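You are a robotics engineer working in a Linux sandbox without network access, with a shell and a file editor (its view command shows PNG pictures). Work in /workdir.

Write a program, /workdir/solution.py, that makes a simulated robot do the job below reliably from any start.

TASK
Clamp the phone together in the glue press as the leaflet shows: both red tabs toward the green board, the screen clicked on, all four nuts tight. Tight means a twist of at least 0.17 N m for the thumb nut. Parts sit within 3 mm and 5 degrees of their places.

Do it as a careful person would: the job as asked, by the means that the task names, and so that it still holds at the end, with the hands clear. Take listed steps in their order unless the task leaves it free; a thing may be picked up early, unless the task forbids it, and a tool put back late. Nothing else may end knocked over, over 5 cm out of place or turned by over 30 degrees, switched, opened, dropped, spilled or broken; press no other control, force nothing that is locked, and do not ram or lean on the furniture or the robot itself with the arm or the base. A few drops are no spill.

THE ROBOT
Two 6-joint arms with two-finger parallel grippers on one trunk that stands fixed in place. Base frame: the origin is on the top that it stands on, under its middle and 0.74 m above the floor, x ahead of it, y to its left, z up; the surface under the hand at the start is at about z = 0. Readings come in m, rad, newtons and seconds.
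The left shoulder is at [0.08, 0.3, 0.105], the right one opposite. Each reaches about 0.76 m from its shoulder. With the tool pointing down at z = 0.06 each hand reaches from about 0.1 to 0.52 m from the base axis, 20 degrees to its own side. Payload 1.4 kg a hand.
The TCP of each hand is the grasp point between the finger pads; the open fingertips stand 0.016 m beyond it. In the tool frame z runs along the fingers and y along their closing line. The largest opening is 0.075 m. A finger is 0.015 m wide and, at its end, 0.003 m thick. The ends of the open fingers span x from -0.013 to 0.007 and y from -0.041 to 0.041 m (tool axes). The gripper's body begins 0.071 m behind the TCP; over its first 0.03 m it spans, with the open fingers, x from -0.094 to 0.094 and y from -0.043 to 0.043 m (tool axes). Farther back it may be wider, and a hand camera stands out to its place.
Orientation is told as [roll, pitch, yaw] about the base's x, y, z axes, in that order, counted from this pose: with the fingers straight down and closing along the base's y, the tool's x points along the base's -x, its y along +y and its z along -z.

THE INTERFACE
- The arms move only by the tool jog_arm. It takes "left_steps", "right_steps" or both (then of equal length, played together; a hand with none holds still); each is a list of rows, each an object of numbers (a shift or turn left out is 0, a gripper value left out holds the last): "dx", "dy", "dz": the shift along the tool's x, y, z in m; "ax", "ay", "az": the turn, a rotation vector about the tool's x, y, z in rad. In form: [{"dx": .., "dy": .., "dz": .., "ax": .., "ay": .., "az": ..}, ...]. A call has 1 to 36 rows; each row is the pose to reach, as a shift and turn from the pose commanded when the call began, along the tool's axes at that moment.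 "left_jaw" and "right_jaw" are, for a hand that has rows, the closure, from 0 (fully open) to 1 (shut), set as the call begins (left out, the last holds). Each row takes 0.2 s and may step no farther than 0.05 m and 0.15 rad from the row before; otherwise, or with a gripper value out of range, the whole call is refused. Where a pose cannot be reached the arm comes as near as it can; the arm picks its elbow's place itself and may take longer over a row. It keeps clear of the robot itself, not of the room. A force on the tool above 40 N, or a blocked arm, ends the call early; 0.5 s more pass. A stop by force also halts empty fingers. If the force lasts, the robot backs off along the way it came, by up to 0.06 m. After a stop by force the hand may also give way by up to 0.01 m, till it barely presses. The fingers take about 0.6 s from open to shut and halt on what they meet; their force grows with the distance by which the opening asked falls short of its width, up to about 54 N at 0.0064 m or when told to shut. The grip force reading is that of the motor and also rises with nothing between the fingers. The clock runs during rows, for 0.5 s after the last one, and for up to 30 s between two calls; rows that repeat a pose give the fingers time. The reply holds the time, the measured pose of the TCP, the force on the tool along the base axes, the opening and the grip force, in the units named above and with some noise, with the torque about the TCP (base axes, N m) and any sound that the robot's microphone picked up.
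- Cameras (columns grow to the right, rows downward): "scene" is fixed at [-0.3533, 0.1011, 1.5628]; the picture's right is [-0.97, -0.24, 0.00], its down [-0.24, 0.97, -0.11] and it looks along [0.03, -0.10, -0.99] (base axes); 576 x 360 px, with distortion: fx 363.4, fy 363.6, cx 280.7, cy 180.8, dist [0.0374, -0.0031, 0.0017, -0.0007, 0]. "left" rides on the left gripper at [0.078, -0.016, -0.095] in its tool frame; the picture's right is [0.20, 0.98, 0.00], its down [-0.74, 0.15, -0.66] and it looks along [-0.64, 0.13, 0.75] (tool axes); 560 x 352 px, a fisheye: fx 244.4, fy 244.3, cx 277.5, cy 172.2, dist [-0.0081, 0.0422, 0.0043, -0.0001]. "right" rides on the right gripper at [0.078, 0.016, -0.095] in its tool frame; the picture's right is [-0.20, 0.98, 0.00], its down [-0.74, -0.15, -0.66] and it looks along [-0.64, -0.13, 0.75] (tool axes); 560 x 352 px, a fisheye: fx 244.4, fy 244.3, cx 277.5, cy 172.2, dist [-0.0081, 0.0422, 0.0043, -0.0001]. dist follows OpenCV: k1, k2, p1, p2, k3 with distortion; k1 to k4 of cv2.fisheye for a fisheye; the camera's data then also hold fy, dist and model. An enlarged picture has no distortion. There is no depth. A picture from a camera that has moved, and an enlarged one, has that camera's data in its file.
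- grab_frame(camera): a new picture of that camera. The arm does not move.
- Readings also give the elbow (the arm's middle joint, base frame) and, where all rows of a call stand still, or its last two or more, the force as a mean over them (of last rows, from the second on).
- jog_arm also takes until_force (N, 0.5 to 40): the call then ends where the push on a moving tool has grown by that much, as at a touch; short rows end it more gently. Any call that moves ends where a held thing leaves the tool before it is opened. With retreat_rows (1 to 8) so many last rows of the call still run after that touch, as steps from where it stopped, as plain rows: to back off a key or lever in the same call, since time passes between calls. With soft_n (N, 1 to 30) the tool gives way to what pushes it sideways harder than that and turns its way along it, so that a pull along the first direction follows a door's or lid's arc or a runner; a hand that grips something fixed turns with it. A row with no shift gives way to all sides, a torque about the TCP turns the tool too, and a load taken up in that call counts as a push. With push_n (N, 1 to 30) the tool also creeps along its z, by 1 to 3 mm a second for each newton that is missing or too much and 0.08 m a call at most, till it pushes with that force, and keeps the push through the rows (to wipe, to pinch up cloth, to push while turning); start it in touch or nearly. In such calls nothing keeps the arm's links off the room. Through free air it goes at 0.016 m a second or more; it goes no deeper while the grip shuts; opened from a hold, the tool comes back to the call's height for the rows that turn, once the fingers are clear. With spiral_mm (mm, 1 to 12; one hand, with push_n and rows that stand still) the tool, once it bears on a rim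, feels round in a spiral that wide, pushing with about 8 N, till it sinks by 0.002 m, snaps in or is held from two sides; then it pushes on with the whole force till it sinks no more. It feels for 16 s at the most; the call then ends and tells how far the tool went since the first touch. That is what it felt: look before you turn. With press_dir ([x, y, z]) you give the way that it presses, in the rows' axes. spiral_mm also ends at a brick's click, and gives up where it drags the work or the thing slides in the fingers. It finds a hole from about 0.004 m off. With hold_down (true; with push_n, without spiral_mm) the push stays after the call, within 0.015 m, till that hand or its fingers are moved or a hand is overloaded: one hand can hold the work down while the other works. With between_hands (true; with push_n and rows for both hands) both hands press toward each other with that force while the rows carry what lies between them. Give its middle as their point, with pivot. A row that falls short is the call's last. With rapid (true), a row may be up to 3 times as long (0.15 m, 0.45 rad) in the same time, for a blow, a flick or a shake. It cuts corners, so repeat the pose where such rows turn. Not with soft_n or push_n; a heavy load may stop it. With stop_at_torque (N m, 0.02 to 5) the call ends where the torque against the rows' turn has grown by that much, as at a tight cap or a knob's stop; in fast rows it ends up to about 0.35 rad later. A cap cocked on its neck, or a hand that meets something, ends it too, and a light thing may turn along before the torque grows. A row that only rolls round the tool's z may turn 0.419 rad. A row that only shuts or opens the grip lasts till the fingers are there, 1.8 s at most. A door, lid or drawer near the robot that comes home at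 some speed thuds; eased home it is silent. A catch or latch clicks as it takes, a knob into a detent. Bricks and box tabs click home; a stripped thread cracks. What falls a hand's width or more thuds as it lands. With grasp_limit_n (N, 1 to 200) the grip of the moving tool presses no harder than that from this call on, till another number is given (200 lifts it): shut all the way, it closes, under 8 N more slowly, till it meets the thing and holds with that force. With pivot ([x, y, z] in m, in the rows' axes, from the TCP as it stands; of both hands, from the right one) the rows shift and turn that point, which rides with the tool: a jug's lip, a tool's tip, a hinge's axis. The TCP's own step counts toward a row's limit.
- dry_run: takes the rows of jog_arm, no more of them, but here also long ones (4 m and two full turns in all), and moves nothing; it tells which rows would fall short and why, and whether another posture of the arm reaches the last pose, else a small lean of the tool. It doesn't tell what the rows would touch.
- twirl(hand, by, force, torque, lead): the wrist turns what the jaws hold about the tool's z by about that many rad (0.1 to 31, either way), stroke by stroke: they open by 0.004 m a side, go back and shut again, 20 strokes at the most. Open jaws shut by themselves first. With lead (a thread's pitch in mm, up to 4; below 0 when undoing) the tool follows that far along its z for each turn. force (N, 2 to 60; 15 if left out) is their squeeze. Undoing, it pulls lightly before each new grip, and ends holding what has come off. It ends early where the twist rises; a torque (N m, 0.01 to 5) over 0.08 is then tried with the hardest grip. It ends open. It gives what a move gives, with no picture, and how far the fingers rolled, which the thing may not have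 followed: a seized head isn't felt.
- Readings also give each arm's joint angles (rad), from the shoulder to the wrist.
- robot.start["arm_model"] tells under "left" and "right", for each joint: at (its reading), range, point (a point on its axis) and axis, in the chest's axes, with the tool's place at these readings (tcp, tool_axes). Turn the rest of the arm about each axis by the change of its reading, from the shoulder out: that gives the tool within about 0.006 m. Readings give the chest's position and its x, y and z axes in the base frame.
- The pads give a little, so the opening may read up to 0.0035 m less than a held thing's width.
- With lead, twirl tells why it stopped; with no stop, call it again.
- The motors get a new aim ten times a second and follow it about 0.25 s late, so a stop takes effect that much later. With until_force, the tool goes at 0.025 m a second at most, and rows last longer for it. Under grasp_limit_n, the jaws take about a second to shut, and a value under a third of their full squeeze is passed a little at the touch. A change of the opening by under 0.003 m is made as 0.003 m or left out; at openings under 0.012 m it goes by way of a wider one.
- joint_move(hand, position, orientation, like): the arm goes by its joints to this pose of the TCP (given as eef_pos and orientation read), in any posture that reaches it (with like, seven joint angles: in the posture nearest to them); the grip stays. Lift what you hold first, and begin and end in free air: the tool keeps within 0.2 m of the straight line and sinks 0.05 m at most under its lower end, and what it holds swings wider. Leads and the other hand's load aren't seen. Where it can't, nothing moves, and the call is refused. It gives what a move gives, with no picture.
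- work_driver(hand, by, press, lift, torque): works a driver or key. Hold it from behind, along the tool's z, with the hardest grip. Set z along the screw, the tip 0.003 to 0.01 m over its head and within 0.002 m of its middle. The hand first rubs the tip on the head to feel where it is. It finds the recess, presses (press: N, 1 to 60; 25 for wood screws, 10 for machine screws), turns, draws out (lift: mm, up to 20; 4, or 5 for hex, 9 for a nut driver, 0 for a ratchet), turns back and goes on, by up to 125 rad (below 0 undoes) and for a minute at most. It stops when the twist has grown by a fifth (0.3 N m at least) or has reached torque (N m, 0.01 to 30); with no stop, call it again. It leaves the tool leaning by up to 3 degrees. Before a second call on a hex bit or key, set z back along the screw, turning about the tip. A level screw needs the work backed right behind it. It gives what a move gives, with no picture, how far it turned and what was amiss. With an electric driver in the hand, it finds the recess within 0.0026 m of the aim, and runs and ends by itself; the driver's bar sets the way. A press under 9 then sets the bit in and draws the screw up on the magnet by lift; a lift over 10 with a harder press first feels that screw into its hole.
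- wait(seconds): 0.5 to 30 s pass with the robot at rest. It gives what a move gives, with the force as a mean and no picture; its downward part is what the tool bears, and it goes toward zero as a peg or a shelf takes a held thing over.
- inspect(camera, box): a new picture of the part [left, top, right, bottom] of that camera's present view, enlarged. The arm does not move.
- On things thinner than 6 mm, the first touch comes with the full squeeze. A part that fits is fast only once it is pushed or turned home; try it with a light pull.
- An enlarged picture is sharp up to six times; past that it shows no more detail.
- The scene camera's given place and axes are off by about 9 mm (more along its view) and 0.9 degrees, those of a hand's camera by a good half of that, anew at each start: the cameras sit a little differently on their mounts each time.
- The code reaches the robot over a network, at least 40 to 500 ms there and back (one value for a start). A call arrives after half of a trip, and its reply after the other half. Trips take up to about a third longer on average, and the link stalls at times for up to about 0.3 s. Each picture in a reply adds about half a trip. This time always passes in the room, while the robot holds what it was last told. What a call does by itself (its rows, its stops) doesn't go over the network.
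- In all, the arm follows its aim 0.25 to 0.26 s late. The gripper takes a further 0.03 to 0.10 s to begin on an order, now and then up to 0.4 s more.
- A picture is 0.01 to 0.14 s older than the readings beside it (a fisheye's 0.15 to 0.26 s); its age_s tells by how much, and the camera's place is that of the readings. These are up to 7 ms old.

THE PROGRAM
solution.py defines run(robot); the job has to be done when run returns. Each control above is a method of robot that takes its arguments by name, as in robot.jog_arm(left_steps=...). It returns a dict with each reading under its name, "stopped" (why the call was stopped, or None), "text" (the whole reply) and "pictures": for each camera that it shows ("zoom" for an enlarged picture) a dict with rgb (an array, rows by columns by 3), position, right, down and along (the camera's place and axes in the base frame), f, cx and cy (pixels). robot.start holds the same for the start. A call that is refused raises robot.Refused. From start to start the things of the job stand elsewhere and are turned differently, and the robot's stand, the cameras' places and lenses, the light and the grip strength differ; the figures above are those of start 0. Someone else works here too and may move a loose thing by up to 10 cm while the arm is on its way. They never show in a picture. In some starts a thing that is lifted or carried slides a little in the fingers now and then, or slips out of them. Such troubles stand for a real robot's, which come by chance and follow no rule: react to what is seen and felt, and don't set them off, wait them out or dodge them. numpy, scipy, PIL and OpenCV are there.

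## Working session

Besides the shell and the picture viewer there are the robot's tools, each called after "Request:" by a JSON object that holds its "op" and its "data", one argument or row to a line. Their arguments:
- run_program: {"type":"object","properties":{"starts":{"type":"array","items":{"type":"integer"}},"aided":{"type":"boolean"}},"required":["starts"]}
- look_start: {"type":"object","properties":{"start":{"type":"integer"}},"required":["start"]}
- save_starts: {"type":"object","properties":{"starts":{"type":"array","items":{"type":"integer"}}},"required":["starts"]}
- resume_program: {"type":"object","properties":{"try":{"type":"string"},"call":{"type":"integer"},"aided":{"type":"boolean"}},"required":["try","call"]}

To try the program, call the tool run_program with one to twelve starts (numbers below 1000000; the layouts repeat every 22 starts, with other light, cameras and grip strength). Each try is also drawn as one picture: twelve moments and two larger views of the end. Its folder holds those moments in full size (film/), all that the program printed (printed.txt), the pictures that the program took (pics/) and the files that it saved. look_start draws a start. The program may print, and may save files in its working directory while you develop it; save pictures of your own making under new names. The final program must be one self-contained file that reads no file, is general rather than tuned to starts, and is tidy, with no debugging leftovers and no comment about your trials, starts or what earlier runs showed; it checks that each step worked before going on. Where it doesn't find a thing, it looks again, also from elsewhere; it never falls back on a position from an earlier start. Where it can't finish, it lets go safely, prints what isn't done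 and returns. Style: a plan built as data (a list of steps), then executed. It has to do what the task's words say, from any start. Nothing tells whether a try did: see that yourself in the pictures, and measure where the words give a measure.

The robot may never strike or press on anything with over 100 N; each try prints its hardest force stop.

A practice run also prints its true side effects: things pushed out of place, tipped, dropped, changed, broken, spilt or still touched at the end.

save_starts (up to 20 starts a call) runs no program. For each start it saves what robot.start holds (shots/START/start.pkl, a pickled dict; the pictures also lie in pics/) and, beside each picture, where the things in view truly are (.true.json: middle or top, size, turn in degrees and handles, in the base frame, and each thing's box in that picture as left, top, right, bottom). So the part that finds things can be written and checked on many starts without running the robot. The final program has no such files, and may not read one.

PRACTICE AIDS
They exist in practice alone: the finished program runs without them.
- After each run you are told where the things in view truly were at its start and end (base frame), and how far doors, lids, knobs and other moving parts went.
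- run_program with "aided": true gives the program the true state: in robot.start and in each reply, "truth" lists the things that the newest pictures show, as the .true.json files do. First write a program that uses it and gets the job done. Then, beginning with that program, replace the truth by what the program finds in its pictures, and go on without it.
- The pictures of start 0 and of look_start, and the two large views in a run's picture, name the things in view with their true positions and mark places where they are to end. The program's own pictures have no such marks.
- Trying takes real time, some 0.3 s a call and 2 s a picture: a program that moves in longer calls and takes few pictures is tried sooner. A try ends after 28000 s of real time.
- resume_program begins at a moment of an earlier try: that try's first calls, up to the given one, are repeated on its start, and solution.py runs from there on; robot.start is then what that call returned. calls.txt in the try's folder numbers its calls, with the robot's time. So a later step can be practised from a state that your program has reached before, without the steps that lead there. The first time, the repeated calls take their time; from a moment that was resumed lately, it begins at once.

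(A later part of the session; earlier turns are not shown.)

```bash
cd /workdir; cat dev/p5_bench.py
```

```text
# ---------------------------------------------------------------- the bench: what lies where

CRUISE, CELL = 0.082, 0.003
TRUNK = Model([prism(circle(60, -30, sides=12), 0, 600, "black"), prism(circle(110, -30, sides=12), 0, 30, "black"),
               *(prism(circle(90, 60, y, sides=12), 0, 130, "black") for y in (300, -300)),
               *(prism(rectangle(72, 200, 60, y), 0, 20, "black") for y in (300, -300))], 8.0)
MAST = np.array([[-0.03, 0, 0], [-0.03, 0, 0.6]])
# Balls around the gripper's body, its camera and its fingers, that the robot keeps off itself.
HAND_BALLS = np.array([[-44, -30, -80, 60], [-44, 30, -80, 60], [78, 0, -95, 26], [0, -25, 0, 30], [0, 25, 0, 30]]) * MM
WALL = Model([prism(rectangle(3000, 200, y=200), 0, 900, "grey", "none")])


class Thing:
    """A part and its pose, with the merit of the picture that gave it. Once in its place, it is done."""

    def __init__(self, kind, pose, merit=0.0):
        self.kind, self.pose, self.merit, self.done = kind, pose, merit, False
        self.trusted = False

    def clearance(self, model, pose):
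        return clearance(model, pose, self.kind.model, self.pose)

    def covers(self, point, margin):
        """Whether the point lies over or under its patch of colour."""
        point, patch = carry(inverse(self.pose), point)[:2], self.kind.patch[:, :2]
        return np.all((point > patch.min(0) - margin) & (point < patch.max(0) + margin))

    def rivals(self, other):
        """Whether the two claim the same patch of colour, or the same room."""
        for first, second in ((self, other), (other, self)):
            if first.kind.colours[0] == second.kind.colours[0] and first.covers(carry(second.pose, second.kind.spot), 0.006):
                return True
        return self.kind is other.kind and self.clearance(other.kind.model, other.pose) < -3 * MM


class Bench:
    """Both arms, and what is known about the things on the table."""

    def __init__(self, robot):
        self.robot, self.sounds = robot, []
        self.arms = [Arm(robot, hand, self.sounds) for hand in HANDS]
        self.press, self.leaflet, self.things, self.missing, self.prints = None, None, [], [], {}
        self.cells = table_grid(CELL)
        self.bare, self.watched = np.zeros(len(self.cells), bool), np.zeros(len(self.cells), bool)

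    def scene(self, *left_out):
        """All that is known to be on the table or in a hand, as (model, pose) pairs."""
        for arm in self.arms:
            if arm.load:
                arm.load.pose = arm.tool() @ arm.grip
        return [(thing.kind.model, thing.pose) for thing in (self.press, self.leaflet, *self.things)
                if thing not in left_out]

    def loose(self, kind=None):
        held = [arm.load for arm in self.arms]
        return [thing for thing in self.things if not thing.done and thing not in held and kind in (None, thing.kind)]

    # Getting about

    def room(self, arm, joints):
        return min(self.outer_room(arm, joints), self.inner_room(arm, joints))

    def outer_room(self, arm, joints):
        """How far the hand and its load keep from the tall things."""
        tall = [(TRUNK, np.eye(4)), (LEAFLET.model, self.leaflet.pose), (WALL, self.leaflet.pose)]
        tall += self.other(arm).body()[:1] if self.other(arm).parked else []
        return min(clearance(*part, *thing) for part in arm.body(joints) for thing in tall)

    def inner_room(self, arm, joints):
        """About how far the arm is from where the robot would halt it, to keep it off itself."""
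        other, (tool, points, _) = self.other(arm), arm.skeleton(joints)
        balls = np.vstack([points[3:], carry(tool, HAND_BALLS[:, :3])])
        radii = np.r_[[0.075] * 3, HAND_BALLS[:, 3]]
        gaps = [off_line(balls, *MAST) - radii - 0.043, off_line(np.linspace(points[2], points[3], 8), *MAST) - 0.075]
        for foot, shoulder, elbow in (points[:3], other.skeleton(other.joints if other.parked else other.rest(0.5))[1][:3]):
            gaps += [off_line(balls, foot * [1, 1, 0], foot) - radii - 0.058, off_line(balls, shoulder, elbow) - radii - 0.05]
        return np.min(gaps)

    def other(self, arm):
        return self.arms[arm is self.arms[0]]

    def aloft(self, arm, joints, height=CRUISE):
        """The joint angles that lift the hand straight up until all of it is at that height."""
        for _ in range(3):
            lack = height - min(carry(pose, model.corners)[:, 2].min() for model, pose in arm.body(joints))
            if lack < MM:
                break
            joints = arm.nearest(raised(arm.tool(joints), lack), joints)
        return joints

    def route(self, arm, goal):
        """Joint angles that lead up, across and down to the goal, clear of the tall things."""
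        first, last = self.aloft(arm, arm.joints), self.aloft(arm, goal)
        wanted = min(0.02, self.room(arm, first) - 2 * MM, self.room(arm, last) - 2 * MM)

        def moved(joints, radius):
            tool = arm.tool(joints)
            outward = np.r_[tool[:2, 3] - arm.points[0, :2], 0]
            return arm.nearest(frame(unit(outward) * radius - outward) @ tool, joints)

        best = None
        for vias in ([], *([moved(first, radius), moved(last, radius)] for radius in (0.32, 0.24, 0.19))):
            corners = [first, *vias, last]
            across = [self.aloft(arm, joints) for a, b in zip(corners, corners[1:]) for joints in between(arm, a, b)]
            room = min(self.room(arm, joints) for joints in across)
            if best is None or room > best[0]:
                best = room, across
            if room >= wanted:
                break
        if norm(gap(arm.tool(goal), arm.tool()) * [1, 1, 0, 0.05, 0.05, 0.05]) < 0.008:
            return between(arm, arm.joints, goal, 0.02)
        return straight(arm, arm.joints, first) + best[1] + straight(arm, last, goal)

    def travel(self, arm, goal, **options):
        """Takes the hand to these joint angles, with the other arm out of the way."""
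        self.park(self.other(arm))
        self.drive(arm, goal, **options)

    def drive(self, arm, goal, **options):
        arm.parked = False
        if options and self.aloft(arm, arm.joints) is not arm.joints:
            self.drive(arm, self.aloft(arm, arm.joints, CRUISE + 4 * MM))
        for _ in range(2):
            if not arm.trace([arm.joints] + self.route(arm, goal), **options):
                arm.rise(0.02)
                break
            if norm(gap(arm.tool(goal), arm.tool()) * LEVER) < 0.012:
                return
            arm.relax()
        raise Trouble(f"the {arm.hand} arm did not get through")

    def allows(self, arm, tool):
        """Whether the robot would let the arm come to this pose of the tool, and to those right around it."""
        goal = arm.nearest(tool)
        if self.inner_room(arm, goal) > 0.025:
            return True
        self.park(self.other(arm))
        path = self.route(arm, goal)
        around = [arm.nearest(flat(1.5 * MM * x, 1.5 * MM * y) @ tool, goal) for x, y in SIGNS]
        return arm.would_follow(path[::-(len(path) // 30 + 1)][::-1] + around)

    def park(self, arm):
        """Draws the arm in and swings it outward as far as there is room."""
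        if not arm.parked:
            poses = [arm.rest(swing) for swing in np.linspace(-0.4, 1, 8)]
            free = list(itertools.takewhile(lambda joints: self.room(arm, joints) > 0.025, poses))
            self.drive(arm, (free or poses[:1])[-1], **arm.jaw(WIDEST))
            arm.parked = True

    def viewpoints(self, arm, point, distances=(0.24,), margin=0.03):
        """Joint angles from which the hand's camera sees the point, clear of the fingers."""
        camera = inverse(arm.fingers)
        sight = camera[:3, :3] @ [0, -np.sin(0.3), np.cos(0.3)]
        for distance, turn, lean, roll in itertools.product(distances, (0, 0.7, -0.7, 1.4, -1.4), (0.1, 0.35, 0.6),
                                                            (0, 0.3, -0.3)):
            axes = (rotation((0, 0, arm.azimuth(point))) @ rotation((roll, -lean, 0)) @ rotation((0, 0, turn)) @ DOWN)
            pose = frame(point - axes @ (camera[:3, 3] + distance * sight), axes)
            joints = arm.solve(pose) if (axes @ sight)[2] < -0.6 else None
            if joints is not None and self.aloft(arm, joints) is joints and self.room(arm, joints) > margin:
                yield joints

    # Getting to know the press and the arms

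    def find_press(self):
        """Finds the press in the scene camera. Till the leaflet is measured, the hands shun the space behind it."""
        picture = self.robot.start["pictures"]["scene"]
        camera, balance = camera_pose(picture), colour_balance(picture)
        whole = View(picture, camera, balance)
        fits = detect(whole, PRESS, (), 0)
        for y in (0.0, 0.2, -0.2):
            if not fits:
                pixels = whole.project(np.array([[x, y + side, 0] for x in (0.05, 0.5) for side in (0.2, -0.2)]))
                box = np.clip(np.r_[pixels.min(0), pixels.max(0)], 0, np.tile(whole.size, 2))
                picture = self.robot.inspect(camera="scene", box=[int(edge) for edge in box])["pictures"]["zoom"]
                fits = detect(View(picture, camera, balance), PRESS, (), 0)
        if not fits:
            raise Trouble("the press is not to be seen")
        pose, yaw = fits[0].pose, yaw_of(fits[0].pose)
        self.press = Thing(PRESS, flat(*pose[:2, 3], 0, yaw if np.sin(yaw) < 0 else yaw + np.pi))
        self.leaflet = Thing(LEAFLET, self.press.pose @ flat(y=0.34))

    def sight_press(self, arm, views):
        """Fits the press in a hand's pictures from one place, and learns from it. Returns its pose as they show it."""
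        spread, scene = [2 * MM] * 3 + [0.012] * 3, self.scene(self.press)
        fit = max((fit_pose(views, PRESS.model, self.press.pose, spread, scene, (reach, reach // 2, 5, 3, 2))
                   for reach in (8, 22)), key=lambda fit: fit.weight)
        say('  press', round(fit.support, 2), fit.count, mm(gap(fit.pose, self.press.pose)), 'f', round(views[0].f))
        if fit.support < 0.6 or fit.count < 60:
            return None
        relative = inverse(views[0].pose) @ fit.pose
        arm.learn(fit.pose, fit.information, self.press.pose)
        for view in views:
            view.pose = arm.camera()
        return arm.camera() @ relative

    def calibrate(self, arm):
        """Looks at the press from several sides, to learn the arm's errors and where its fingers are."""
        views, visited = [], []
        for _ in range(10):
            choices = list(self.viewpoints(arm, self.press.pose[:3, 3], (0.22, 0.28), 0.04 if arm.sightings else 0.07))
            if not visited:
                goal = min(choices, key=lambda joints: norm(joints - arm.joints))
            else:
                goal = max(choices, key=lambda joints: norm((np.array(visited) - joints) * [1, 2, 2, 2, 2, 0.6]).min()
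                           - 0.1 * np.abs(joints - arm.joints).max())
            self.travel(arm, goal)
            visited.append(goal)
            view = arm.look()
            views.append((arm.joints, view))
            fit = len(arm.sightings) > 1 and refit(view, PRESS, self.press.pose, self.scene(self.press), 5 * MM, 0.03)
            for rough in () if fit else detect(view, PRESS, (), 0)[:1]:
                fit = refit(view, PRESS, rough.pose, (), 0.01, 0.05) or rough
            if fit:
                say('  press', round(fit.support, 2), fit.count, mm(gap(fit.pose, self.press.pose)))
                turned = abs(wrapped(yaw_of(fit.pose) - yaw_of(self.press.pose))) > np.pi / 2
                arm.learn(fit.pose @ flat(yaw=np.pi * turned), fit.information, self.press.pose)
            if len(arm.sightings) >= 7:
                break
        else:
            raise Trouble(f"the {arm.hand} camera does not find the press")
        first = not any(other.calibrated for other in self.arms)
        arm.find_fingers([view for _, view in views])
        arm.relearn(self.press.pose)
        if first:
            self.anchor(arm)
        for joints, view in views:
            view.pose, view.riders = arm.camera(joints), [(hand_model(round(arm.opening / MM)), arm.fingers)]
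        if first:
            self.find_leaflet([view for _, view in views])
        arm.calibrated = True
        say(arm.hand, 'errors', arm.errors.round(3), 'fingers', mm(gap(arm.true_mount @ arm.fingers, np.eye(4))), 'res', np.std([mm(gap(self.press.pose, arm.camera(q) @ r)) for q, r, w in arm.sightings], 0).round(2))
        self.notice(*(view for _, view in views))

    def anchor(self, arm):
        """Moves the press, and what was placed by it, to where this arm has found it."""
        shift = inverse(flat(*arm.base[:2, 3], 0, yaw_of(arm.base)))
        for thing in (self.press, self.leaflet):
            thing.pose = shift @ thing.pose
        arm.relearn(self.press.pose)

    def find_leaflet(self, views):
        spread = [0.04, 0.04, 0.002, 0.003, 0.003, 0.06]
        fits = [fit_pose(views, LEAFLET.model, self.leaflet.pose @ flat(x, y), spread, (), (24, 14, 8, 4, 2))
                for x in (-0.08, -0.04, 0, 0.04, 0.08) for y in (-0.05, -0.025, 0, 0.025)]
        best = max(fits, key=lambda fit: fit.count)
        say('leaflet', best.count, round(best.support, 2), mm(gap(inverse(self.press.pose) @ best.pose, np.eye(4))))
        if best.support > 0.45:
            self.leaflet.pose = best.pose

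    # Finding the parts

    def notice(self, *views):
        """Brings the loose things, and the map of bare table, up to date with these whole pictures."""
        loose = self.loose()
        settled = [thing for thing in self.things if thing not in loose]
        claims, sure = [], list(settled)
        for thing in loose:
            plain = [view for view in views if plainly_shows(view, thing.kind, thing.pose, self.scene(thing))]
            fits = filter(None, [refit(view, thing.kind, thing.pose, self.scene(thing), 4 * MM, 0.05) for view in plain])
            best = max(fits, key=lambda fit: fit.merit, default=None)
            if best and (best.merit > 0.5 * thing.merit or not alike(thing.kind, best.pose, thing.pose, 0.008, 0.15)):
                thing.pose, thing.merit = best.pose, best.merit
            if best or not plain:
                claims.append(thing)
            if best and best.support > 0.85 and best.merit > 25:
                thing.trusted = True
                sure.append(thing)
        for view in views:
            for kind in STOCK:
                if sum(thing.kind is kind for thing in sure) < STOCK[kind]:
                    fits = detect(view, kind, self.scene(*loose), skip=functools.partial(self.explained, sure, kind))
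                    claims += [Thing(kind, fit.pose, fit.merit) for fit in fits]
        self.things = settled
        for claim in sorted(claims, key=lambda thing: -thing.merit * (1.3 if thing in loose else 1)):
            if (sum(thing.kind is claim.kind for thing in self.things) < STOCK[claim.kind]
                    and (claim in loose or claim.merit > 8) and not any(map(claim.rivals, self.things))):
                self.things.append(claim)
        for thing in loose:
            if thing not in self.things:
                self.miss(thing)
        for thing in self.loose():
            if thing not in loose:
                self.missing = without([lost for lost in self.missing if lost.kind is thing.kind][:1], self.missing)
        for view in views:
            self.map_table(view)
        say('things', *('\n     %-14s %s merit %.0f%s' % (t.kind.name, mm(gap(t.pose, np.eye(4))).round(), t.merit, '' if t in loose else ' NEW') for t in self.loose() if t not in loose), 'GONE', [t.kind.name for t in loose if t not in self.things])

    def sharpen(self, view, thing, fit):
        """Refines a close fit of the thing by its print, if that is known."""
        if fit and thing.kind in self.prints:
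            self.prints[thing.kind].sharpen(view, fit, self.scene(thing))
        return fit

    def learn_print(self, view, thing, fit):
        """Learns the battery's print from a close fit of it, unless it is known about as well."""
        if thing.kind is BATTERY:
            new = Print(view, BATTERY.model, fit, self.scene(thing))
            if new.merit > 1.5 * self.prints.setdefault(BATTERY, new).merit:
                self.prints[BATTERY] = new

    def miss(self, thing):
        """Notes that a thing is no longer where it was."""
        self.things = without([thing], self.things)
        if thing.trusted:
            self.missing.append(thing)
            self.watched[norm(self.cells - thing.pose[:3, 3]) < 0.2] = False

    def explained(self, sure, kind, point):
        """Whether the kind's colour at this point belongs to the leaflet's print or to one of the sure things."""
        x, y, _ = carry(inverse(self.leaflet.pose), point)
        return (y > LEAFLET.model.low[1] + 0.005 and (abs(x) < 0.25 or y > 0.05)
                or any(thing.kind.colours[0] == kind.colours[0] and thing.covers(point, 0.012) for thing in sure))

    def map_table(self, view):
        pixels = view.project(self.cells)
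        index = np.flatnonzero(view.shows(pixels) & (unit(view.pose[:3, 3] - self.cells)[:, 2] > 0.6))
        for part in np.array_split(index, len(index) // 20000 + 1) if len(index) else ():
            bare = sample(view.shade("table"), pixels[None, part])[0] > 0.5
            self.bare[part[bare]] = self.watched[part[bare]] = True

    def search(self, origin, found, looks):
        """Looks over the table until found() is true: at the least watched places, and near the origin, first."""
        spots = [np.array([x, y, 0]) for x in (0.03, 0.17, 0.31, 0.45) for y in np.linspace(-0.45, 0.45, 7)]
        spots = [origin * [1, 1, 0]] + [spot for spot in spots if TRUNK.distance(spot[None] + 0.01)[0] > 0.02]
        near = [norm(self.cells - spot) < 0.1 for spot in spots]
        for _ in range(looks):
            if found():
                return
            lack = np.array([1 - self.watched[cells].sum() / max(cells.sum(), 1) for cells in near])
            if lack.max() < 0.1:
                self.watched[:] = False
            best = np.argmax(lack - 0.8 * norm(spots - spots[0]) - (lack < 0.1))
            self.watched |= near[best]
            self.look_at(spots[best])

    def find(self, kind):
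        """Looks for what has gone missing, and for a loose thing of this kind if none is known."""
        for thing in list(self.missing):
            self.search(thing.pose[:3, 3], lambda: thing not in self.missing, 4)
        self.missing = []
        self.search(self.press.pose[:3, 3], lambda: self.loose(kind), 14)
        if not self.loose(kind):
            raise Trouble(f"no {kind.name} is to be seen")

    def look_at(self, point):
        """Takes a whole picture of the table around the point, from as straight above as may be."""
        for arm in sorted(self.arms, key=lambda arm: norm(point - arm.points[0]) + 0.1 * arm.parked):
            choices = list(self.viewpoints(arm, point))
            if choices:
                self.travel(arm, min(choices, key=lambda joints: norm(arm.camera(joints)[:2, 3] - point[:2])
                                     + 0.03 * norm(joints - arm.joints) + 0.04 * random.random()), **arm.jaw(WIDEST))
                return self.notice(arm.look())


def without(some, things):
    return [thing for thing in things if thing not in some]


def between(arm, start, end, stride=0.04):
    """Joint angles on the direct way from start to end, a row apart; without the start."""
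    step = gap(arm.tool(end), arm.tool(start))
    turn = max(np.abs(end - start).max(), norm(step[3:]))
    count = int(max(norm(step[:3]) / stride, abs(end - start)[0] / 0.11, turn / 0.13)) + 1
    return [start + (end - start) * (k + 1) / count for k in range(count)]


def straight(arm, start, end):
    """Joint angles that keep the tool on the straight line from start to end; without the start."""
    if start is end:
        return []
    origin, step, path = arm.tool(start), gap(arm.tool(end), arm.tool(start)), between(arm, start, end, 0.02)
    return [arm.nearest(nudged(origin, step * (k + 1) / len(path)), joints) for k, joints in enumerate(path)]
```

```bash
cd /workdir; cat dev/p6_grasp.py; sed -n 1,230p dev/p7_work.py
```

```text
# ---------------------------------------------------------------- choosing a grasp

RELEASE = 6 * MM
NEAR, SNUG = 6 * MM, 1.2 * MM


@functools.lru_cache(maxsize=None)
def holds(kind):
    """Ways to hold a kind of thing, cheapest first: (cost, the tool's pose in the thing's frame, the grip).

    The grip is the thing's pose in the tool's frame once the fingers have squared it up.
    """
    count = 16 if kind.round_grip else 4 if kind.length < WIDEST - RELEASE else 2
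    spins = np.arange(count) * 2 * np.pi / count
    slides = (0,) if kind.round_grip else (0, 0.006, -0.006, 0.013, -0.013)
    rolls = (0, 0.14, -0.14) if kind.width < 0.025 else (0,)
    found = []
    for spin, slide, pitch, roll in itertools.product(spins, slides, np.radians([0, 9, -9, 18, -18, 28, -28, 38, -38]), rolls):
        def tool(lean):
            axes = rotation((0, 0, spin)) @ rotation((lean, 0, 0)) @ rotation((0, pitch, 0)) @ DOWN
            height = kind.tips + 5 * MM * abs(np.sin(pitch)) + (kind.width / 2 + NEAR) * abs(np.sin(lean))
            return frame(carry(flat(yaw=spin), (slide, 0, height)) - TIP * MM * axes[:, 2], axes)

        span = kind.span(tool(0))
        if clearance(hand_model(round(span / MM) + 10), tool(roll), kind.model, np.eye(4)) > SNUG:
            cost = 2.5 * abs(pitch) + 50 * abs(slide) + 9 * abs(roll) + 1.5 * (span > kind.width)
            found.append((cost, tool(roll), inverse(tool(0))))
    return sorted(found, key=lambda hold: hold[0])


class Stance:
    """How one arm comes down to a pose of its tool: at what cost, and which loose things hinder it."""

    def __init__(self, cost, hindrances, opening):
        self.cost, self.hindrances, self.opening = cost, hindrances, opening


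class Grasp:
    """One way to take a thing and bring it to a goal."""

    def __init__(self, arm, thing, hold, grip, goal, take, put, cost):
        self.arm, self.thing, self.hold, self.grip, self.goal = arm, thing, hold, grip, goal
        self.opening, self.hindrances = take.opening, take.hindrances + put.hindrances
        self.cost = cost + take.cost + put.cost


class Planner:
    """Finds grasps that are within reach and keep the hand clear of everything else."""

    def __init__(self, bench):
        self.bench, self.failures, self.barred, self.known, self.loyalty = bench, [], [], {}, 0.4

    def stance(self, arm, tool, thing, openings):
        """The best Stance for this pose of the tool with one of these openings, or None."""
        key = arm, thing, (tool.round(4) + 0.0).tobytes(), *openings
            self.known[key] = self.find_stance(arm, tool, thing, openings)
        if self.known[key] and any(other is arm and norm(gap(tool, pose) * LEVER) < 2.5 * MM for other, pose in self.barred):
            return None

    def vetted(self, grasp):
        """Whether the robot allows both ends of the grasp. An end that it doesn't allow is barred from then on."""
        for tool in (grasp.thing.pose @ grasp.hold, grasp.goal @ inverse(grasp.grip)):
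            if not self.bench.allows(grasp.arm, tool):
                say('  barred', grasp.arm.hand, mm(gap(tool, frame(axes=DOWN))).round(), round(self.bench.inner_room(grasp.arm, grasp.arm.nearest(tool)) / MM))
                self.barred.append((grasp.arm, tool))
                return False
        return True

    def find_stance(self, arm, tool, thing, openings, rise=0.035):
        bench = self.bench
        joints = arm.solve(tool) if norm(tool[:2, 3] - arm.points[0, :2]) < 0.62 else None
        above = None if joints is None else arm.solve(raised(tool, rise), joints)
        if above is None:
            return None
        spare = min(arm.spare(joints), arm.spare(above))
        outer, inner = np.min([(bench.outer_room(arm, q), bench.inner_room(arm, q))
                               for q in (joints, above, bench.aloft(arm, above))], axis=0)
        if spare < 0.03 or outer < 5 * MM or inner < -0.015:
            return None
        others = [other for other in (bench.press, *bench.things)
                  if other is not thing and norm(other.pose[:3, 3] - tool[:3, 3]) < other.kind.model.radius + 0.16]
        options = []
        for order, opening in enumerate(openings):
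            hand = hand_model(round(opening / MM))
            gaps = [min(other.clearance(hand, raised(tool, lift)) for lift in (2.5 * MM, 0.012)) for other in others]
            close = [other for other, size in zip(others, gaps) if size < SNUG]
            if all(other in bench.loose() for other in close):
                cost = (0.4 * order + 10 * len(close) + 300 * max(0, NEAR - min(gaps, default=1)) + 4 * self.clutter(tool, opening)
                        + 8 * max(0, 0.15 - spare) + 100 * max(0, 0.025 - min(outer, inner)))
                options.append(Stance(cost, close, opening))
        return min(options, key=lambda option: option.cost, default=None)

    def clutter(self, tool, opening):
        """The share of the ground under low fingertips that has not been seen bare."""
        if carry(tool, (0, 0, TIP * MM))[2] > 0.009:
            return 0.0
        tips = carry(tool, [(0, side * (opening / 2 + 2 * MM), TIP * MM) for side in (1, -1)])
        under = [norm(self.bench.cells[:, :2] - tip[:2]) < 6 * MM for tip in tips]
        return max(1 - self.bench.bare[cells].mean() if cells.any() else 0 for cells in under)

    def taking(self, arm, thing, pose, hold):
        openings = [min(WIDEST, thing.kind.span(hold) + spare) for spare in (0.014, 0.007)]
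        return self.stance(arm, pose @ hold, thing, openings)

    def putting(self, arm, thing, goal, grip):
        return self.stance(arm, goal @ inverse(grip), thing, [thing.kind.span(grip) + RELEASE])

    def handicap(self, arm, thing, hold):
        """What it costs to change arms, and to repeat a grasp that has failed."""
        repeats = sum(kind is thing.kind and hand is arm and norm(gap(thing.pose @ hold, tool) * LEVER) < 0.01
                      for kind, hand, tool in self.failures)
        return self.loyalty * arm.parked + 1.5 * repeats

    def direct(self, thing, goals, suits=lambda arm, goal, grip: True):
        """The cheapest Grasp that brings the thing to one of the goals, or None."""
        best = None
        for (cost, hold, grip), arm in itertools.product(holds(thing.kind), self.bench.arms):
            cost += self.handicap(arm, thing, hold)
            if best and cost >= best.cost or not any(suits(arm, goal, grip) for goal in goals):
                continue
            take = self.taking(arm, thing, thing.pose, hold)
            for goal in goals if take and not (best and cost + take.cost >= best.cost) else ():
                put = suits(arm, goal, grip) and self.putting(arm, thing, goal, grip)
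                if put and (best is None or cost + take.cost + put.cost < best.cost):
                    best = Grasp(arm, thing, hold, grip, goal, take, put, cost)
                if put and put.cost < 0.01:
                    break
        return best

    def free_spots(self, thing):
        """Level poses for the thing on bare table, clear of all else, the nearest to the press first."""
        bench, model = self.bench, thing.kind.model
        covered = bench.cells[~bench.bare]
        covered = covered[model.distance(carry(inverse(thing.pose), covered + (0, 0, thing.pose[2, 3] + MM))) > 0.004]
        middle = (bench.press.pose[:3, 3] + (0.26, 0, 0)) / 2
        for point in sorted(table_grid(0.03), key=lambda point: norm(point - middle)):
            nearby = covered[norm(covered - point) < model.radius + 0.015]
            for yaw in np.arange(8 if thing.kind.symmetry else 1) * np.pi / 4 if point[0] > 0.08 else ():
                pose = flat(*point, yaw)
                inside = model.distance(carry(inverse(pose), nearby + (0, 0, MM))) < 0.01 if len(nearby) else []
                if np.sum(inside) < 4 and all(clearance(model, pose, *other) > 0.014 for other in bench.scene(thing)):
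                    yield pose

    def relay(self, thing, goals=(), suits=lambda arm, goal, grip: True):
        """A Grasp that sets the thing down on a free spot, from where it can be brought to one of the goals."""
        best, count = None, 0
        for spot in itertools.islice(self.free_spots(thing), 120):
            first = self.direct(thing, self.turns(thing.kind, spot))
            start, thing.pose = thing.pose, spot
            second = first and goals and self.direct(thing, goals, suits)
            thing.pose = start
            if first and (second or not goals):
                cost, count = first.cost + (second.cost if goals else 0), count + 1
                if best is None or cost < best[0]:
                    best = cost, first
                if cost < 2 + 0.5 * count:
                    break

    def resting_place(self, arm):
        """A free spot on which the arm can set down what it holds."""
        self.known = {}
        for spot in itertools.islice(self.free_spots(arm.load), 200):
            for pose in self.turns(arm.load.kind, spot):
                put = self.putting(arm, arm.load, pose, arm.grip)
                if put and put.cost < 2:
                    return pose
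        raise Trouble(f"there is no room to set the {arm.load.kind.name} down")

    @staticmethod
    def turns(kind, pose):
        """The poses in which the thing would sit the same."""
        count = kind.symmetry or 16
        return [pose @ flat(yaw=2 * np.pi * k / count) for k in range(count)]


# ---------------------------------------------------------------- taking and putting

SLACK = 2.2 * MM
PITCH, TURN_STEP, AROUND_NUT = 1.0 * MM, 0.135, 0.038
# The twist that the nuts are given, in N m. Each nut loses some of it as the others are turned.
TIGHT = 0.31


class Seat:
    """A part's place in the press (mm, degrees).

    It first meets its guides at gate above that place, and is let go at drop above it. A seat
    that is on another part follows that part. A shallow one has guides so low that the part is
    always felt in, and that only a close look tells whether it rides on them.
    """

    def __init__(self, kind, x, y, z, yaw, gate, drop=0.0, on=None, shallow=False):
        self.kind, self.pose = kind, flat(x * MM, y * MM, z * MM, np.radians(yaw))
        self.gate, self.drop, self.on, self.shallow = gate * MM, drop * MM, on, shallow
        self.thing, self.tries = None, 0

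    def reopen(self):
        self.thing.done, self.thing = False, None


class Worker:
    """Carries out the steps of the plan."""

    def __init__(self, robot):
        self.robot, self.bench = robot, Bench(robot)
        self.planner = Planner(self.bench)

    def get_ready(self):
        bench = self.bench
        if bench.press is None:
            bench.find_press()
        for arm in sorted(bench.arms, key=lambda arm: arm.side * bench.press.pose[1, 3]):
            if not arm.calibrated:
                bench.calibrate(arm)

    def recover(self):
        """After a trouble: sets down what is held, or notes where it was lost, and lifts the empty hands."""
        bench = self.bench
        for arm in bench.arms:
            if arm.parked or bench.press is None:
                continue
            arm.relax()
            if arm.load and arm.holds():
                self.set_aside(arm, self.planner.resting_place(arm))
            elif arm.load:
                thing, arm.load = arm.load, None
                thing.pose = arm.tool() @ arm.grip
                bench.miss(thing)
            elif arm.opening > 2 * MM:
                arm.shift_jaws(arm.opening + RELEASE)
            bench.drive(arm, bench.aloft(arm, arm.joints), **arm.jaw(WIDEST))
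            if arm.calibrated:
                bench.notice(arm.look())

    def withdraw(self):
        for arm in self.bench.arms:
            self.bench.park(arm)

    def place_of(self, seat):
        """The seat's pose in the frame of the press."""
        if seat.on is None:
            return seat.pose
        below = inverse(self.bench.press.pose) @ seat.on.thing.pose
        return flat(*below[:2, 3], 0, yaw_of(below)) @ seat.pose

    def choose(self, seat):
        """The next grasp that serves the seat, and whether it leads straight there."""
        bench, planner = self.bench, self.planner
        bench.find(seat.kind)
        planner.known = {}
        goal = raised(bench.press.pose @ self.place_of(seat), seat.drop)
        goals = planner.turns(seat.kind, goal)
        suits = self.can_turn(goal) if seat.kind is NUT else lambda arm, goal, grip: seat.kind.span(grip) == seat.kind.width
        for _ in range(60):
            grasp, direct = self.next_grasp(seat, goal, goals, suits)
            if planner.vetted(grasp):
                return grasp, direct
        raise Trouble(f"the {seat.kind.name} lies too near to the robot")

    def next_grasp(self, seat, goal, goals, suits):
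        """The best grasp of a thing for the seat, or else the one that clears the way for it."""
        bench, planner = self.bench, self.planner
        grasps = [grasp for thing in bench.loose(seat.kind) for grasp in [planner.direct(thing, goals, suits)] if grasp]
        grasp = min(grasps, key=lambda grasp: grasp.cost + 10 * len(self.lying_on(grasp.thing)), default=None)
        direct = grasp is not None
        for thing in bench.loose(seat.kind):
            grasp = grasp or planner.relay(thing, goals, suits)
        for _ in range(3):
            if grasp is None:
                break
            hindrances = self.lying_on(grasp.thing) + grasp.hindrances
            if direct:
                hindrances += [thing for thing in bench.loose() if thing is not grasp.thing
                               and min(thing.clearance(seat.kind.model, raised(goal, lift)) for lift in (0, 0.01)) < 3 * MM]
            if not hindrances:
                return grasp, direct
            grasp, direct = planner.relay(hindrances[0]), False
        raise Trouble(f"there is no way to take the {seat.kind.name}")

    def lying_on(self, thing):
        """The loose things that would be lifted along with it."""
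        model, top = thing.kind.model, carry(thing.pose, thing.kind.model.middle)[2]
        return [other for other in self.bench.loose() if carry(other.pose, other.kind.model.middle)[2] > top
                and other is not thing and min(other.clearance(model, raised(thing.pose, lift * MM)) for lift in (2, 4, 7)) < -0.5 * MM]

    def fetch(self, seat):
        """Ends with a thing for the seat in one hand, and returns the grasp. Clears the way as needed."""
        bench, self.planner.loyalty = self.bench, 0.4
        grasp, direct = self.choose(seat)
        for _ in range(10):
            arm = grasp.arm
            say('plan', arm.hand, grasp.thing.kind.name, 'direct' if direct else 'relay to %s' % mm(gap(grasp.goal, np.eye(4))), 'cost %.2f' % grasp.cost, 'hold', mm(gap(grasp.hold, frame(axes=DOWN))), 'open', grasp.opening)
            above = bench.aloft(arm, arm.solve(grasp.thing.pose @ grasp.hold))
            bench.travel(arm, above, **arm.jaw(WIDEST))
            view = arm.look()
            bench.notice(view)
            self.planner.loyalty += 0.8
            grasp, direct = self.choose(seat)
            if grasp.arm is arm and plainly_shows(view, grasp.thing.kind, grasp.thing.pose, bench.scene(grasp.thing)):
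                self.take(grasp)
                if direct:
                    return grasp
                self.set_aside(arm, grasp.goal)
                self.planner.loyalty = 0.4
                grasp, direct = self.choose(seat)
        raise Trouble(f"the {seat.kind.name} could not be fetched")

    def take(self, grasp):
        """Looks closely at the thing from just above, comes down on it, and grips it."""
        bench, arm, thing, kind = self.bench, grasp.arm, grasp.thing, grasp.thing.kind
        self.planner.failures.append((kind, arm, thing.pose @ grasp.hold))
        lift = kind.model.high[2] - kind.tips + 0.009

        def aim(height):
            return arm.nearest(thing.pose @ raised(grasp.hold, height), arm.joints)

        bench.travel(arm, arm.nearest(thing.pose @ raised(grasp.hold, lift)), **arm.jaw(grasp.opening))
        view = arm.look(carry(thing.pose, kind.model.corners * 1.1 + np.sign(kind.model.corners) * 3 * MM))
        fit = fit_resting(view, kind, thing.pose, bench.scene(thing))
        if fit:
            bench.learn_print(view, thing, fit)
        if not bench.sharpen(view, thing, fit) or fit.support < 0.55:
            thing.merit = 0.0
            raise Trouble(f"the {kind.name} is not where it was")
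        say('  close', round(fit.support, 2), fit.count, mm(gap(fit.pose, thing.pose)), 'at', mm(gap(fit.pose, np.eye(4))), 'f', round(view.f))
        thing.pose, thing.trusted = fit.pose, True
        arm.glide(aim(lift - 4 * MM))
        miss = arm.reach(aim(0), 4 * MM)
        say('  down', mm(miss), arm.reply[arm.hand + '_contact_force'])
        if miss[2] < -3 * MM or norm(miss[:2]) > 5 * MM:
            raise Trouble(f"the fingers did not get down beside the {kind.name}")
        arm.shift_jaws(0, grasp_limit_n=kind.squeeze)
        arm.load, arm.grip = thing, squared(inverse(arm.tool()) @ thing.pose, grasp.grip)
        arm.first_grip = arm.grip
        say('  grip', arm.opening, arm.reply[arm.hand + '_finger_force'], mm(gap(arm.grip, grasp.grip)))
        if not arm.holds():
            arm.load = None
            raise Trouble(f"the fingers have missed the {kind.name}")
        arm.rise(0.012)
        self.planner.failures.pop()

    def sight_load(self, arm, view):
        """Fits the held thing in a picture from its hand. The farther it seems to have slid, the clearer it has to show."""
        thing, tool = arm.load, arm.tool()
        turn, fits = np.kron(np.eye(2), tool[:3, :3]), []
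        for size in (1, 4, 10):
            spread = np.array([1.2 * MM * size, 0.5 * MM, 1.2 * MM * size, 0.012, 0.03 * size, 0.012])
            fits.append(fit_closely([view], thing.kind.model, tool @ arm.first_grip, turn @ np.diag(spread ** 2) @ turn.T,
                                    self.bench.scene(thing), 3 * MM * size ** 0.7))
        fit = self.bench.sharpen(view, thing, max(fits, key=lambda fit: fit.weight - 4 * fits.index(fit)))
        slide = gap(inverse(tool) @ fit.pose, arm.first_grip)
        say('  load', fits.index(fit), round(fit.support, 2), fit.count, mm(slide))
        if fit.support < np.interp(norm(slide * LEVER), [2 * MM, 8 * MM], [0.6, 0.82]) or fit.count < 25:
            raise Trouble(f"the {thing.kind.name} does not sit in the fingers as it should")
        arm.grip = inverse(tool) @ fit.pose

    def let_go(self, arm):
        thing, arm.load = arm.load, None
        thing.pose = arm.tool() @ arm.grip
        arm.shift_jaws(thing.kind.span(arm.grip) + RELEASE)
        arm.rise(thing.kind.model.high[2] - thing.kind.tips + 0.006)
        return thing

    def set_aside(self, arm, spot):
        tool = spot @ inverse(arm.grip)
        self.bench.travel(arm, arm.nearest(raised(tool, 0.012)))
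        arm.reach(arm.nearest(raised(tool, max(0.5 * MM, MM - arm.load.kind.tips)), arm.joints))
        self.let_go(arm).pose = spot

    def survey_press(self, arm, around):
        """An enlarged picture around these points, and the pose in which this hand now sees the press."""
        whole, view = arm.look(), arm.look(around)
        press = self.bench.sight_press(arm, [view, whole])
        if press is None:
            raise Trouble("the press does not show where it should")
        return view, press

    def insert(self, grasp, seat):
        """Brings the held thing over its seat, lines it up by sight, and lowers it in. Returns where the seat is."""
        bench, arm = self.bench, grasp.arm
        place = inverse(bench.press.pose) @ raised(grasp.goal, -seat.drop)
        hover, press = seat.gate + 0.008, bench.press.pose

        def aim(height):
            goal = press @ raised(place, height)
            return arm.nearest(goal @ inverse(arm.grip), None if height == hover else arm.joints)

        def height_now():
            return (inverse(press @ place) @ arm.tool() @ arm.grip)[2, 3]

        for _ in range(5):
            bench.travel(arm, aim(hover))
            view, press = self.survey_press(arm, np.vstack([carry(arm.tool() @ arm.grip, seat.kind.model.corners),
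                                                            carry(press, press_marks(place))]))
            self.sight_load(arm, view)
            say('  off', mm(gap(arm.tool(aim(hover)), arm.tool())))
            if arm.solve(press @ place @ inverse(arm.grip), arm.joints) is None:
                break
            if norm(gap(arm.tool(aim(hover)), arm.tool()) * LEVER) > 5 * MM:
                continue
            arm.settle(aim(seat.gate + 4 * MM))
            say('  settled', mm(gap(arm.tool() @ arm.grip, press @ raised(place, seat.gate + 4 * MM))))
            for height in sorted({max(seat.gate - 4 * MM, seat.drop), seat.drop}, reverse=True):
                arm.reach(aim(height), 2 * MM)
                say('  lowered', round(height / MM, 1), mm(gap(arm.tool() @ arm.grip, press @ raised(place, height))), arm.reply[arm.hand + '_contact_force'])
```

```bash
cd /workdir; sed -n '231,$p' dev/p7_work.py
```

```text
                if height_now() > height + SLACK or seat.shallow:
                    arm.feel_round(aim(max(height - 1.5 * MM, height_now() - 4 * MM)))
                    say('  felt', mm(gap(arm.tool() @ arm.grip, press @ raised(place, height))), arm.reply[arm.hand + '_contact_force'])
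                    arm.reach(aim(height), 2 * MM)
                if height_now() > height + SLACK:
                    break
            else:
                return press @ place
        raise Trouble(f"the {seat.kind.name} does not go into its place")

    def offset(self, seat, thing):
        """The nearest pose that the seat allows the thing, and the thing's gap from it."""
        place = min(self.planner.turns(seat.kind, self.bench.press.pose @ self.place_of(seat)),
                    key=lambda pose: norm(gap(pose, thing.pose)))
        return place, gap(thing.pose, place)

    def seated(self, seat, thing, view, press, limits=(2.4 * MM, 3.2 * MM, 0.06)):
        """Whether the view, which shows the press in that pose, shows the thing in its seat.

        limits are how far it may lie aside, too high, and turned.
        """
        shift = press @ inverse(self.bench.press.pose)
        fit = fit_resting(view, seat.kind, shift @ self.offset(seat, thing)[0], self.bench.scene(thing), 2 * MM)
        if not self.bench.sharpen(view, thing, fit) or fit.support < 0.6:
            thing.merit = 0.0
            return False
        thing.pose = inverse(shift) @ fit.pose
        miss = self.offset(seat, thing)[1]
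        say('  seat', seat.kind.name, round(fit.support, 2), fit.count, mm(miss))
        return miss[2] > -4 * MM and np.all(np.less([norm(miss[:2]), miss[2], norm(miss[3:])], limits))

    def overviews(self, arm, point):
        """Yields enlarged pictures of the press, and its pose in them: from above the hand, then from elsewhere."""
        bench = self.bench
        places = [bench.aloft(arm, arm.joints)] if norm(arm.tool()[:2, 3] - point[:2]) < 0.05 else []
        for joints in itertools.chain(places, itertools.islice(bench.viewpoints(arm, point, (0.2, 0.24, 0.28)), 0, 7, 6)):
            bench.travel(arm, joints, **arm.jaw(WIDEST))
            with contextlib.suppress(Trouble):
                yield self.survey_press(arm, carry(bench.press.pose, PRESS.model.corners * [0.9, 0.9, 1]))

    def confirm(self, arm, seat, thing):
        """Looks whether the thing sits in its seat. If so, it is done."""
        overviews = self.overviews(arm, thing.pose[:3, 3])
        if seat.shallow and seat.tries < 3:
            verdicts = (self.seated(seat, thing, *overview, (2.4 * MM, 1.3 * MM, 0.042)) for overview in itertools.islice(overviews, 1))
        else:
            verdicts = (self.seated(seat, thing, *overview) for overview in overviews)
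        if any(verdicts):
            thing.done, seat.thing = True, thing
        return thing.done

    def nearer_arm(self):
        return min(self.bench.arms, key=lambda arm: norm(self.bench.press.pose[:3, 3] - arm.points[0]) + 0.15 * arm.parked)

    def fallen_in(self, seat):
        """A loose thing that already lies in the seat, if there is one."""
        self.bench.find(seat.kind)
        return next((thing for thing in self.bench.loose(seat.kind)
                     if norm(self.offset(seat, thing)[1] * [1, 1, 0.5, 0.05, 0.05, 0.05]) < 4 * MM), None)

    def fit_part(self, seat):
        thing = None if seat.shallow and seat.tries else self.fallen_in(seat)
        if not (thing and self.confirm(self.nearer_arm(), seat, thing)):
            grasp = self.fetch(seat)
            self.insert(grasp, seat)
            seat.tries += 1
            if not self.confirm(grasp.arm, seat, self.let_go(grasp.arm)):
                raise Trouble(f"the {seat.kind.name} does not sit in its place")

    # The screen's clips

    def click(self, seat, under):
        """Presses on the middle of the screen until its clips snap. If they don't, it and the part under it are laid anew."""
        for lower in (under, seat):
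            if lower.thing is None:
                self.fit_part(lower)
        bench, screen, self.planner.known = self.bench, seat.thing, {}
        tools = [levelled(screen.pose) @ frame((0, 0, SCREEN.model.high[2] + TIP * MM), rotation((0, 0, yaw)) @ DOWN)
                 for yaw in np.arange(8) * np.pi / 4]
        options = [(stance.cost + 0.4 * arm.parked + 0.1 * norm(gap(tool, arm.tool())), arm, tool)
                   for arm in bench.arms for tool in tools for stance in [self.planner.stance(arm, tool, screen, [0.0])] if stance]
        if not options:
            raise Trouble("the screen is out of reach")
        _, arm, tool = min(options, key=lambda option: option[0])
        bench.travel(arm, arm.nearest(raised(tool, 0.012)), **arm.jaw(0, grasp_limit_n=20))
        arm.reach(arm.nearest(raised(tool, MM), arm.joints))
        for force in (12, 22, 26, 30):
            if not self.clicked():
                arm.push(force)
        arm.rise(0.015)
        if not self.clicked():
            under.reopen()
            seat.reopen()
            raise Trouble("the screen has not clicked on")

    def clicked(self):
        return [sound for sound in self.bench.sounds if sound != "crack"][-1:] == ["snap"]

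    # The nuts

    def sweep(self, arm, point):
        """The longest run of yaws, clockwise, through which the upright hand can turn a nut at that point."""
        def free(yaw):
            joints = arm.solve(over_nut(point, yaw))
            return (joints is not None and arm.solve(raised(over_nut(point, yaw), 0.025), joints) is not None
                    and arm.spare(joints) > 0.04 and self.bench.room(arm, joints) > 0.01)

        yaws = arm.azimuth(point) + np.arange(2.2, -2.2, -TURN_STEP)
        return max((list(run) for good, run in itertools.groupby(yaws, free) if good), key=len, default=[])

    def can_turn(self, goal):
        """A test of whether a grasp leaves the hand upright at the goal, with room for a long first stroke."""
        sweeps = {arm: self.sweep(arm, goal[:3, 3]) for arm in self.bench.arms}

        def suits(arm, goal, grip):
            yaw = yaw_of((goal @ inverse(grip))[:3, :3] @ DOWN)
            return tilt_of(grip) < 0.02 and any(abs(wrapped(yaw - free)) < TURN_STEP / 2 for free in sweeps[arm][:-14])

        return suits

    def stroke(self, arm, tool, point, angle, step=TURN_STEP, **options):
        """Turns the hand clockwise about the point, beginning in the pose tool. Returns whether nothing stopped it."""
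        path = [arm.nearest(tool, arm.joints)]
        for share in np.linspace(0, 1, int(abs(angle) / step) + 2)[1:]:
            path.append(arm.nearest(spun(tool, point, -angle * share), path[-1]))
        return arm.trace(path, 1, **options)

    def start_nut(self, seat):
        """Sets a nut on the stud and turns it until a light pull shows that the thread holds it."""
        nut = self.fallen_in(seat)
        if nut is None:
            grasp = self.fetch(seat)
            if not any(self.catch_thread(grasp, seat) for _ in range(4)):
                raise Trouble("the nut does not catch its thread")
            nut = self.let_go(grasp.arm)
        nut.pose, nut.done, seat.thing = self.bench.press.pose @ seat.pose, True, nut

    def catch_thread(self, grasp, seat):
        arm, place = grasp.arm, self.insert(grasp, seat)
        point, tool = place[:3, 3], raised(place, -MM) @ inverse(arm.grip)
        angle = wrapped(yaw_of(tool[:3, :3] @ DOWN) - self.sweep(arm, point)[-1] - 2.5) + 2.5
        self.stroke(arm, tool, point, angle, stop_at_torque=0.2)
        before = arm.tool()
        arm.rise(6 * MM)
        say('  pull', round(angle, 2), mm(gap(arm.tool(), before)), arm.reply[arm.hand + '_contact_force'], mm(gap(before @ arm.grip, place)))
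        caught = gap(arm.tool(), before)[2] < 3.7 * MM
        arm.relax()
        return caught

    def sight_nut(self, arm, seat):
        """Where this hand now sees the foot of the seat's nut."""
        bench, nut = self.bench, seat.thing
        view, press = self.survey_press(arm, np.vstack([carry(nut.pose, NUT.model.corners * 1.3),
                                                        carry(bench.press.pose, press_marks(seat.pose))]))
        shift = press @ inverse(bench.press.pose)
        expected = shift @ flat(*(bench.press.pose @ seat.pose)[:2, 3], nut.pose[2, 3])
        fit = fit_closely([view], NUT.model, expected, [0.3 * MM, 0.3 * MM, 3 * MM, 0.003, 0.003, 0.001], bench.scene(nut))
        say('  nut', round(fit.support, 2), fit.count, mm(gap(fit.pose, expected)), 'z %.1f' % ((inverse(press) @ fit.pose)[2, 3] / MM))
        if fit.support < 0.5:
            return None
        nut.pose = inverse(shift) @ fit.pose
        return fit.pose[:3, 3]

    def straddle(self, seat, stroke):
        """Brings open fingers down around the seat's nut, with room for a stroke of that length if may be.

        Returns the arm, the nut's foot, the hand's yaw and the length of stroke that there is room for.
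        """
        bench, nut = self.bench, seat.thing
        sweeps = {arm: self.sweep(arm, nut.pose[:3, 3]) for arm in bench.arms}
        arm = max(bench.arms, key=lambda arm: min(len(sweeps[arm]), stroke / TURN_STEP) * (0.7 if arm.parked else 1))
        yaws = sweeps[arm]
        if len(yaws) < 4:
            raise Trouble("a nut is out of reach")
        spare = max(0, len(yaws) - 1 - int(stroke / TURN_STEP)) // 2
        for yaw in (yaws[spare], yaws[-1 - spare], yaws[len(yaws) // 2]):
            bench.travel(arm, arm.nearest(raised(over_nut(nut.pose[:3, 3], yaw), 0.02)), **arm.jaw(AROUND_NUT))
            point = self.sight_nut(arm, seat)
            if point is not None:
                break
        else:
            seat.reopen()
            bench.miss(nut)
            raise Trouble("a nut does not show on its stud")
        if yaw != yaws[spare]:
            bench.travel(arm, arm.nearest(raised(over_nut(point, yaws[spare]), 0.02)))
        if norm(arm.reach(arm.nearest(over_nut(point, yaws[spare]), arm.joints), 4 * MM)[:3]) > 3 * MM:
            raise Trouble("the fingers did not get down beside a nut")
        return arm, point, yaws[spare], yaws[spare] - yaws[-1 - spare]

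    def grip_nut(self, arm, squeeze):
        arm.shift_jaws(0, grasp_limit_n=squeeze)
        if abs(arm.opening - NUT.width) > 3 * MM:
            raise Trouble("the fingers have missed a nut")

    def run_down(self, seat, height):
        """Spins a nut down its stud, stroke by stroke, until its foot is at that height in mm or it meets the bar."""
        for _ in range(3):
            if seat.thing is None:
                self.start_nut(seat)
            arm, point, yaw, length = self.straddle(seat, 3.4)
            nut, free = seat.thing, True
            angle = whole = (nut.pose[2, 3] - height * MM) / PITCH * 2 * np.pi
            while free and angle > 0.4:
                self.grip_nut(arm, NUT.squeeze)
                start = arm.tool()
                free = self.stroke(arm, over_nut(point, yaw), point, min(length, angle), stop_at_torque=0.18)
                gone = wrapped(yaw_of(start) - yaw_of(arm.tool()) - 2) + 2
                arm.drag.append(arm.twist())
                sunk = gone * PITCH / (2 * np.pi)
                angle, point, nut.pose = angle - gone, point - (0, 0, sunk), raised(nut.pose, -sunk)
                say('  stroke %.2f, %.1f left' % (gone, angle), arm.opening, mm(gap(start, over_nut(point, yaw)))[:3], mm(gap(arm.tool(), over_nut(point, yaw)))[:3], arm.reply[arm.hand + '_contact_force'], arm.reply[arm.hand + '_ft_torque'])
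                arm.shift_jaws(AROUND_NUT)
                if free and angle > 0.4:
                    self.stroke(arm, over_nut(point, yaw - gone), point, -gone, 2 * TURN_STEP, rapid=True)
            arm.rise(0.02)
            if whole < 8 or self.sight_nut(arm, seat) is not None and nut.pose[2, 3] < (height + 0.8) * MM:
                return
        raise Trouble("a nut does not run down its stud")

    def wind(self, seat):
        """Turns a nut in small steps until it takes the full twist, by a quarter turn at most. Returns the angle."""
        arm, point, yaw, length = self.straddle(seat, 1.6)
        self.grip_nut(arm, 200)
        angle, twists = 0.0, [0.0]
        while np.mean(twists[-2:]) < TIGHT and twists[-1] < 1.2 * TIGHT and angle < min(length, 1.6) - 0.06:
            angle += 0.065 if twists[-1] > 0.5 * TIGHT or angle == 0 else 0.13
            arm.play([arm.nearest(over_nut(point, yaw - angle), arm.joints)] * 2)
            twists.append(arm.twist() - np.median(arm.drag))
        say('  wind %.2f' % angle, np.round(twists[1:], 2), 'drag %.2f' % np.median(arm.drag), arm.opening, arm.reply[arm.hand + '_finger_force'])
        arm.shift_jaws(AROUND_NUT)
        arm.rise(0.02)
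        return angle if max(twists) >= TIGHT else np.inf

    def tighten(self, seats):
        """Winds the nuts on crosswise, round after round, until none of them gives much any more."""
        for seat in seats:
            if seat.thing is None:
                self.run_down(seat, NUT_FREE)
        angles = []
        for seat in itertools.islice(itertools.cycle(seats), 12 * len(seats)):
            angles.append(self.wind(seat))
            last = np.array(angles[-len(seats):])
            if len(angles) >= 2 * len(seats) and max(angles[-2 * len(seats):]) < np.inf and last.max() < 0.5 and last.mean() < 0.35:
                return
        raise Trouble("the nuts do not get tight")

    def inspect_work(self, seats):
        """Makes sure that the screen is still clicked on, and that the parts on top still sit in their places."""
        unseen = list(seats)
        for overview in self.overviews(self.nearer_arm(), self.bench.press.pose[:3, 3]):
            unseen = [seat for seat in unseen if not self.seated(seat, seat.thing, *overview, (3 * MM, 3.2 * MM, 0.08))]
            if not unseen:
                break
        else:
            raise Trouble(f"the {unseen[0].kind.name} does not show in its place")
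        if not self.clicked() or "crack" in self.bench.sounds:
            raise Trouble("something was heard to give way in the press")


def over_nut(point, yaw):
    """The pose of the upright tool that holds a nut whose foot is at the point."""
    return flat(*point, yaw) @ frame((0, 0, NUT.tips + TIP * MM), DOWN)


def squared(seen, planned):
    """The grip once the closing fingers have centred the thing and turned it to face them."""
    step = gap(seen, planned)
    return nudged(planned, step * [1, 0, 1, 0, 1, 0])


def press_marks(place):
    """Points of the press around a place in it, that a picture of that place should take in."""
    points = np.array([(x, y, 0.02) for x in (-0.05, 0.05) for y in (-0.06, 0.06)])
    return points + [0.7, 0, 0] * place[:3, 3]


# ---------------------------------------------------------------- the plan

# Heights of a nut's foot in mm: just free of its bar, and bearing lightly on it.
NUT_FREE, NUT_SNUG = 53.1, 52.55


def make_plan():
    """The steps in the leaflet's order, each as (what it does, the Worker's method, its arguments)."""
    stops = [Seat(STOP, side * PIN_X, 0, 12, side * 90, 10.1) for side in (1, -1)]
    body = Seat(BODY, 0, 0, 20, 0, 18, 0.3)
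    battery = Seat(BATTERY, -10.5, 0, 21.5, 0, 4, on=body, shallow=True)
    screen = Seat(SCREEN, 0, 0, 28, 0, 10, 0.3, on=body)
    pad = Seat(PAD, 0, 0, 28.5, 0, 9.5, 0.5)
    plate = Seat(PLATE, 0, 0, 36.5, 0, 1.5, 0.5)
    bars = [Seat(BAR, side * STUD_X, 0, 42.5, 90, 16.5, 1) for side in (1, -1)]
    nuts = [Seat(NUT, x * STUD_X, y * STUD_Y, 58.2, 0, 0.8) for x, y in ((1, 1), (-1, -1), (1, -1), (-1, 1))]
    return [
        ("find the press and the parts", Worker.get_ready),
        *((f"put end stop {n} on its pins", Worker.fit_part, seat) for n, seat in enumerate(stops, 1)),
        ("lay the phone body between the stops", Worker.fit_part, body),
        ("lay the battery in, its tab toward the board", Worker.fit_part, battery),
        ("lay the screen on, its tab toward the board", Worker.fit_part, screen),
        ("click the screen on", Worker.click, screen, battery),
        ("lay the pad on the screen", Worker.fit_part, pad),
        ("lay the pressure plate on the pad", Worker.fit_part, plate),
        *((f"put clamp bar {n} over its studs", Worker.fit_part, seat) for n, seat in enumerate(bars, 1)),
        *((f"screw nut {n} on", Worker.run_down, seat, NUT_FREE) for n, seat in enumerate(nuts, 1)),
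        *((f"bring nut {n} to bear on its bar", Worker.run_down, seat, NUT_SNUG) for n, seat in enumerate(nuts, 1)),
        ("tighten the nuts crosswise", Worker.tighten, nuts),
        ("look the work over", Worker.inspect_work, [*stops, plate, *bars]),
    ]


def attempt(robot, action, *arguments, tries=1, mend=None):
    """Runs the action until it works, mending after each trouble. Returns whether it has worked."""
    for _ in range(tries):
        try:
            action(*arguments)
            return True
        except (Trouble, robot.Refused) as trouble:
            print(f"Trouble: {trouble}.")
            say('TROUBLE')
            if mend:
                attempt(robot, mend, tries=3)
    return False


def run(robot):
    worker, plan = Worker(robot), make_plan()
    while plan:
        _, method, *arguments = plan[0]
        if not attempt(robot, method, worker, *arguments, tries=6, mend=worker.recover):
            break
        plan.pop(0)
    if worker.bench.press and not attempt(robot, worker.withdraw, tries=2, mend=worker.recover):
        plan.append(("draw the hands back",))
    print("Not done: " + "; ".join(step[0] for step in plan) + "." if plan else "The phone is clamped in the press.")
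```

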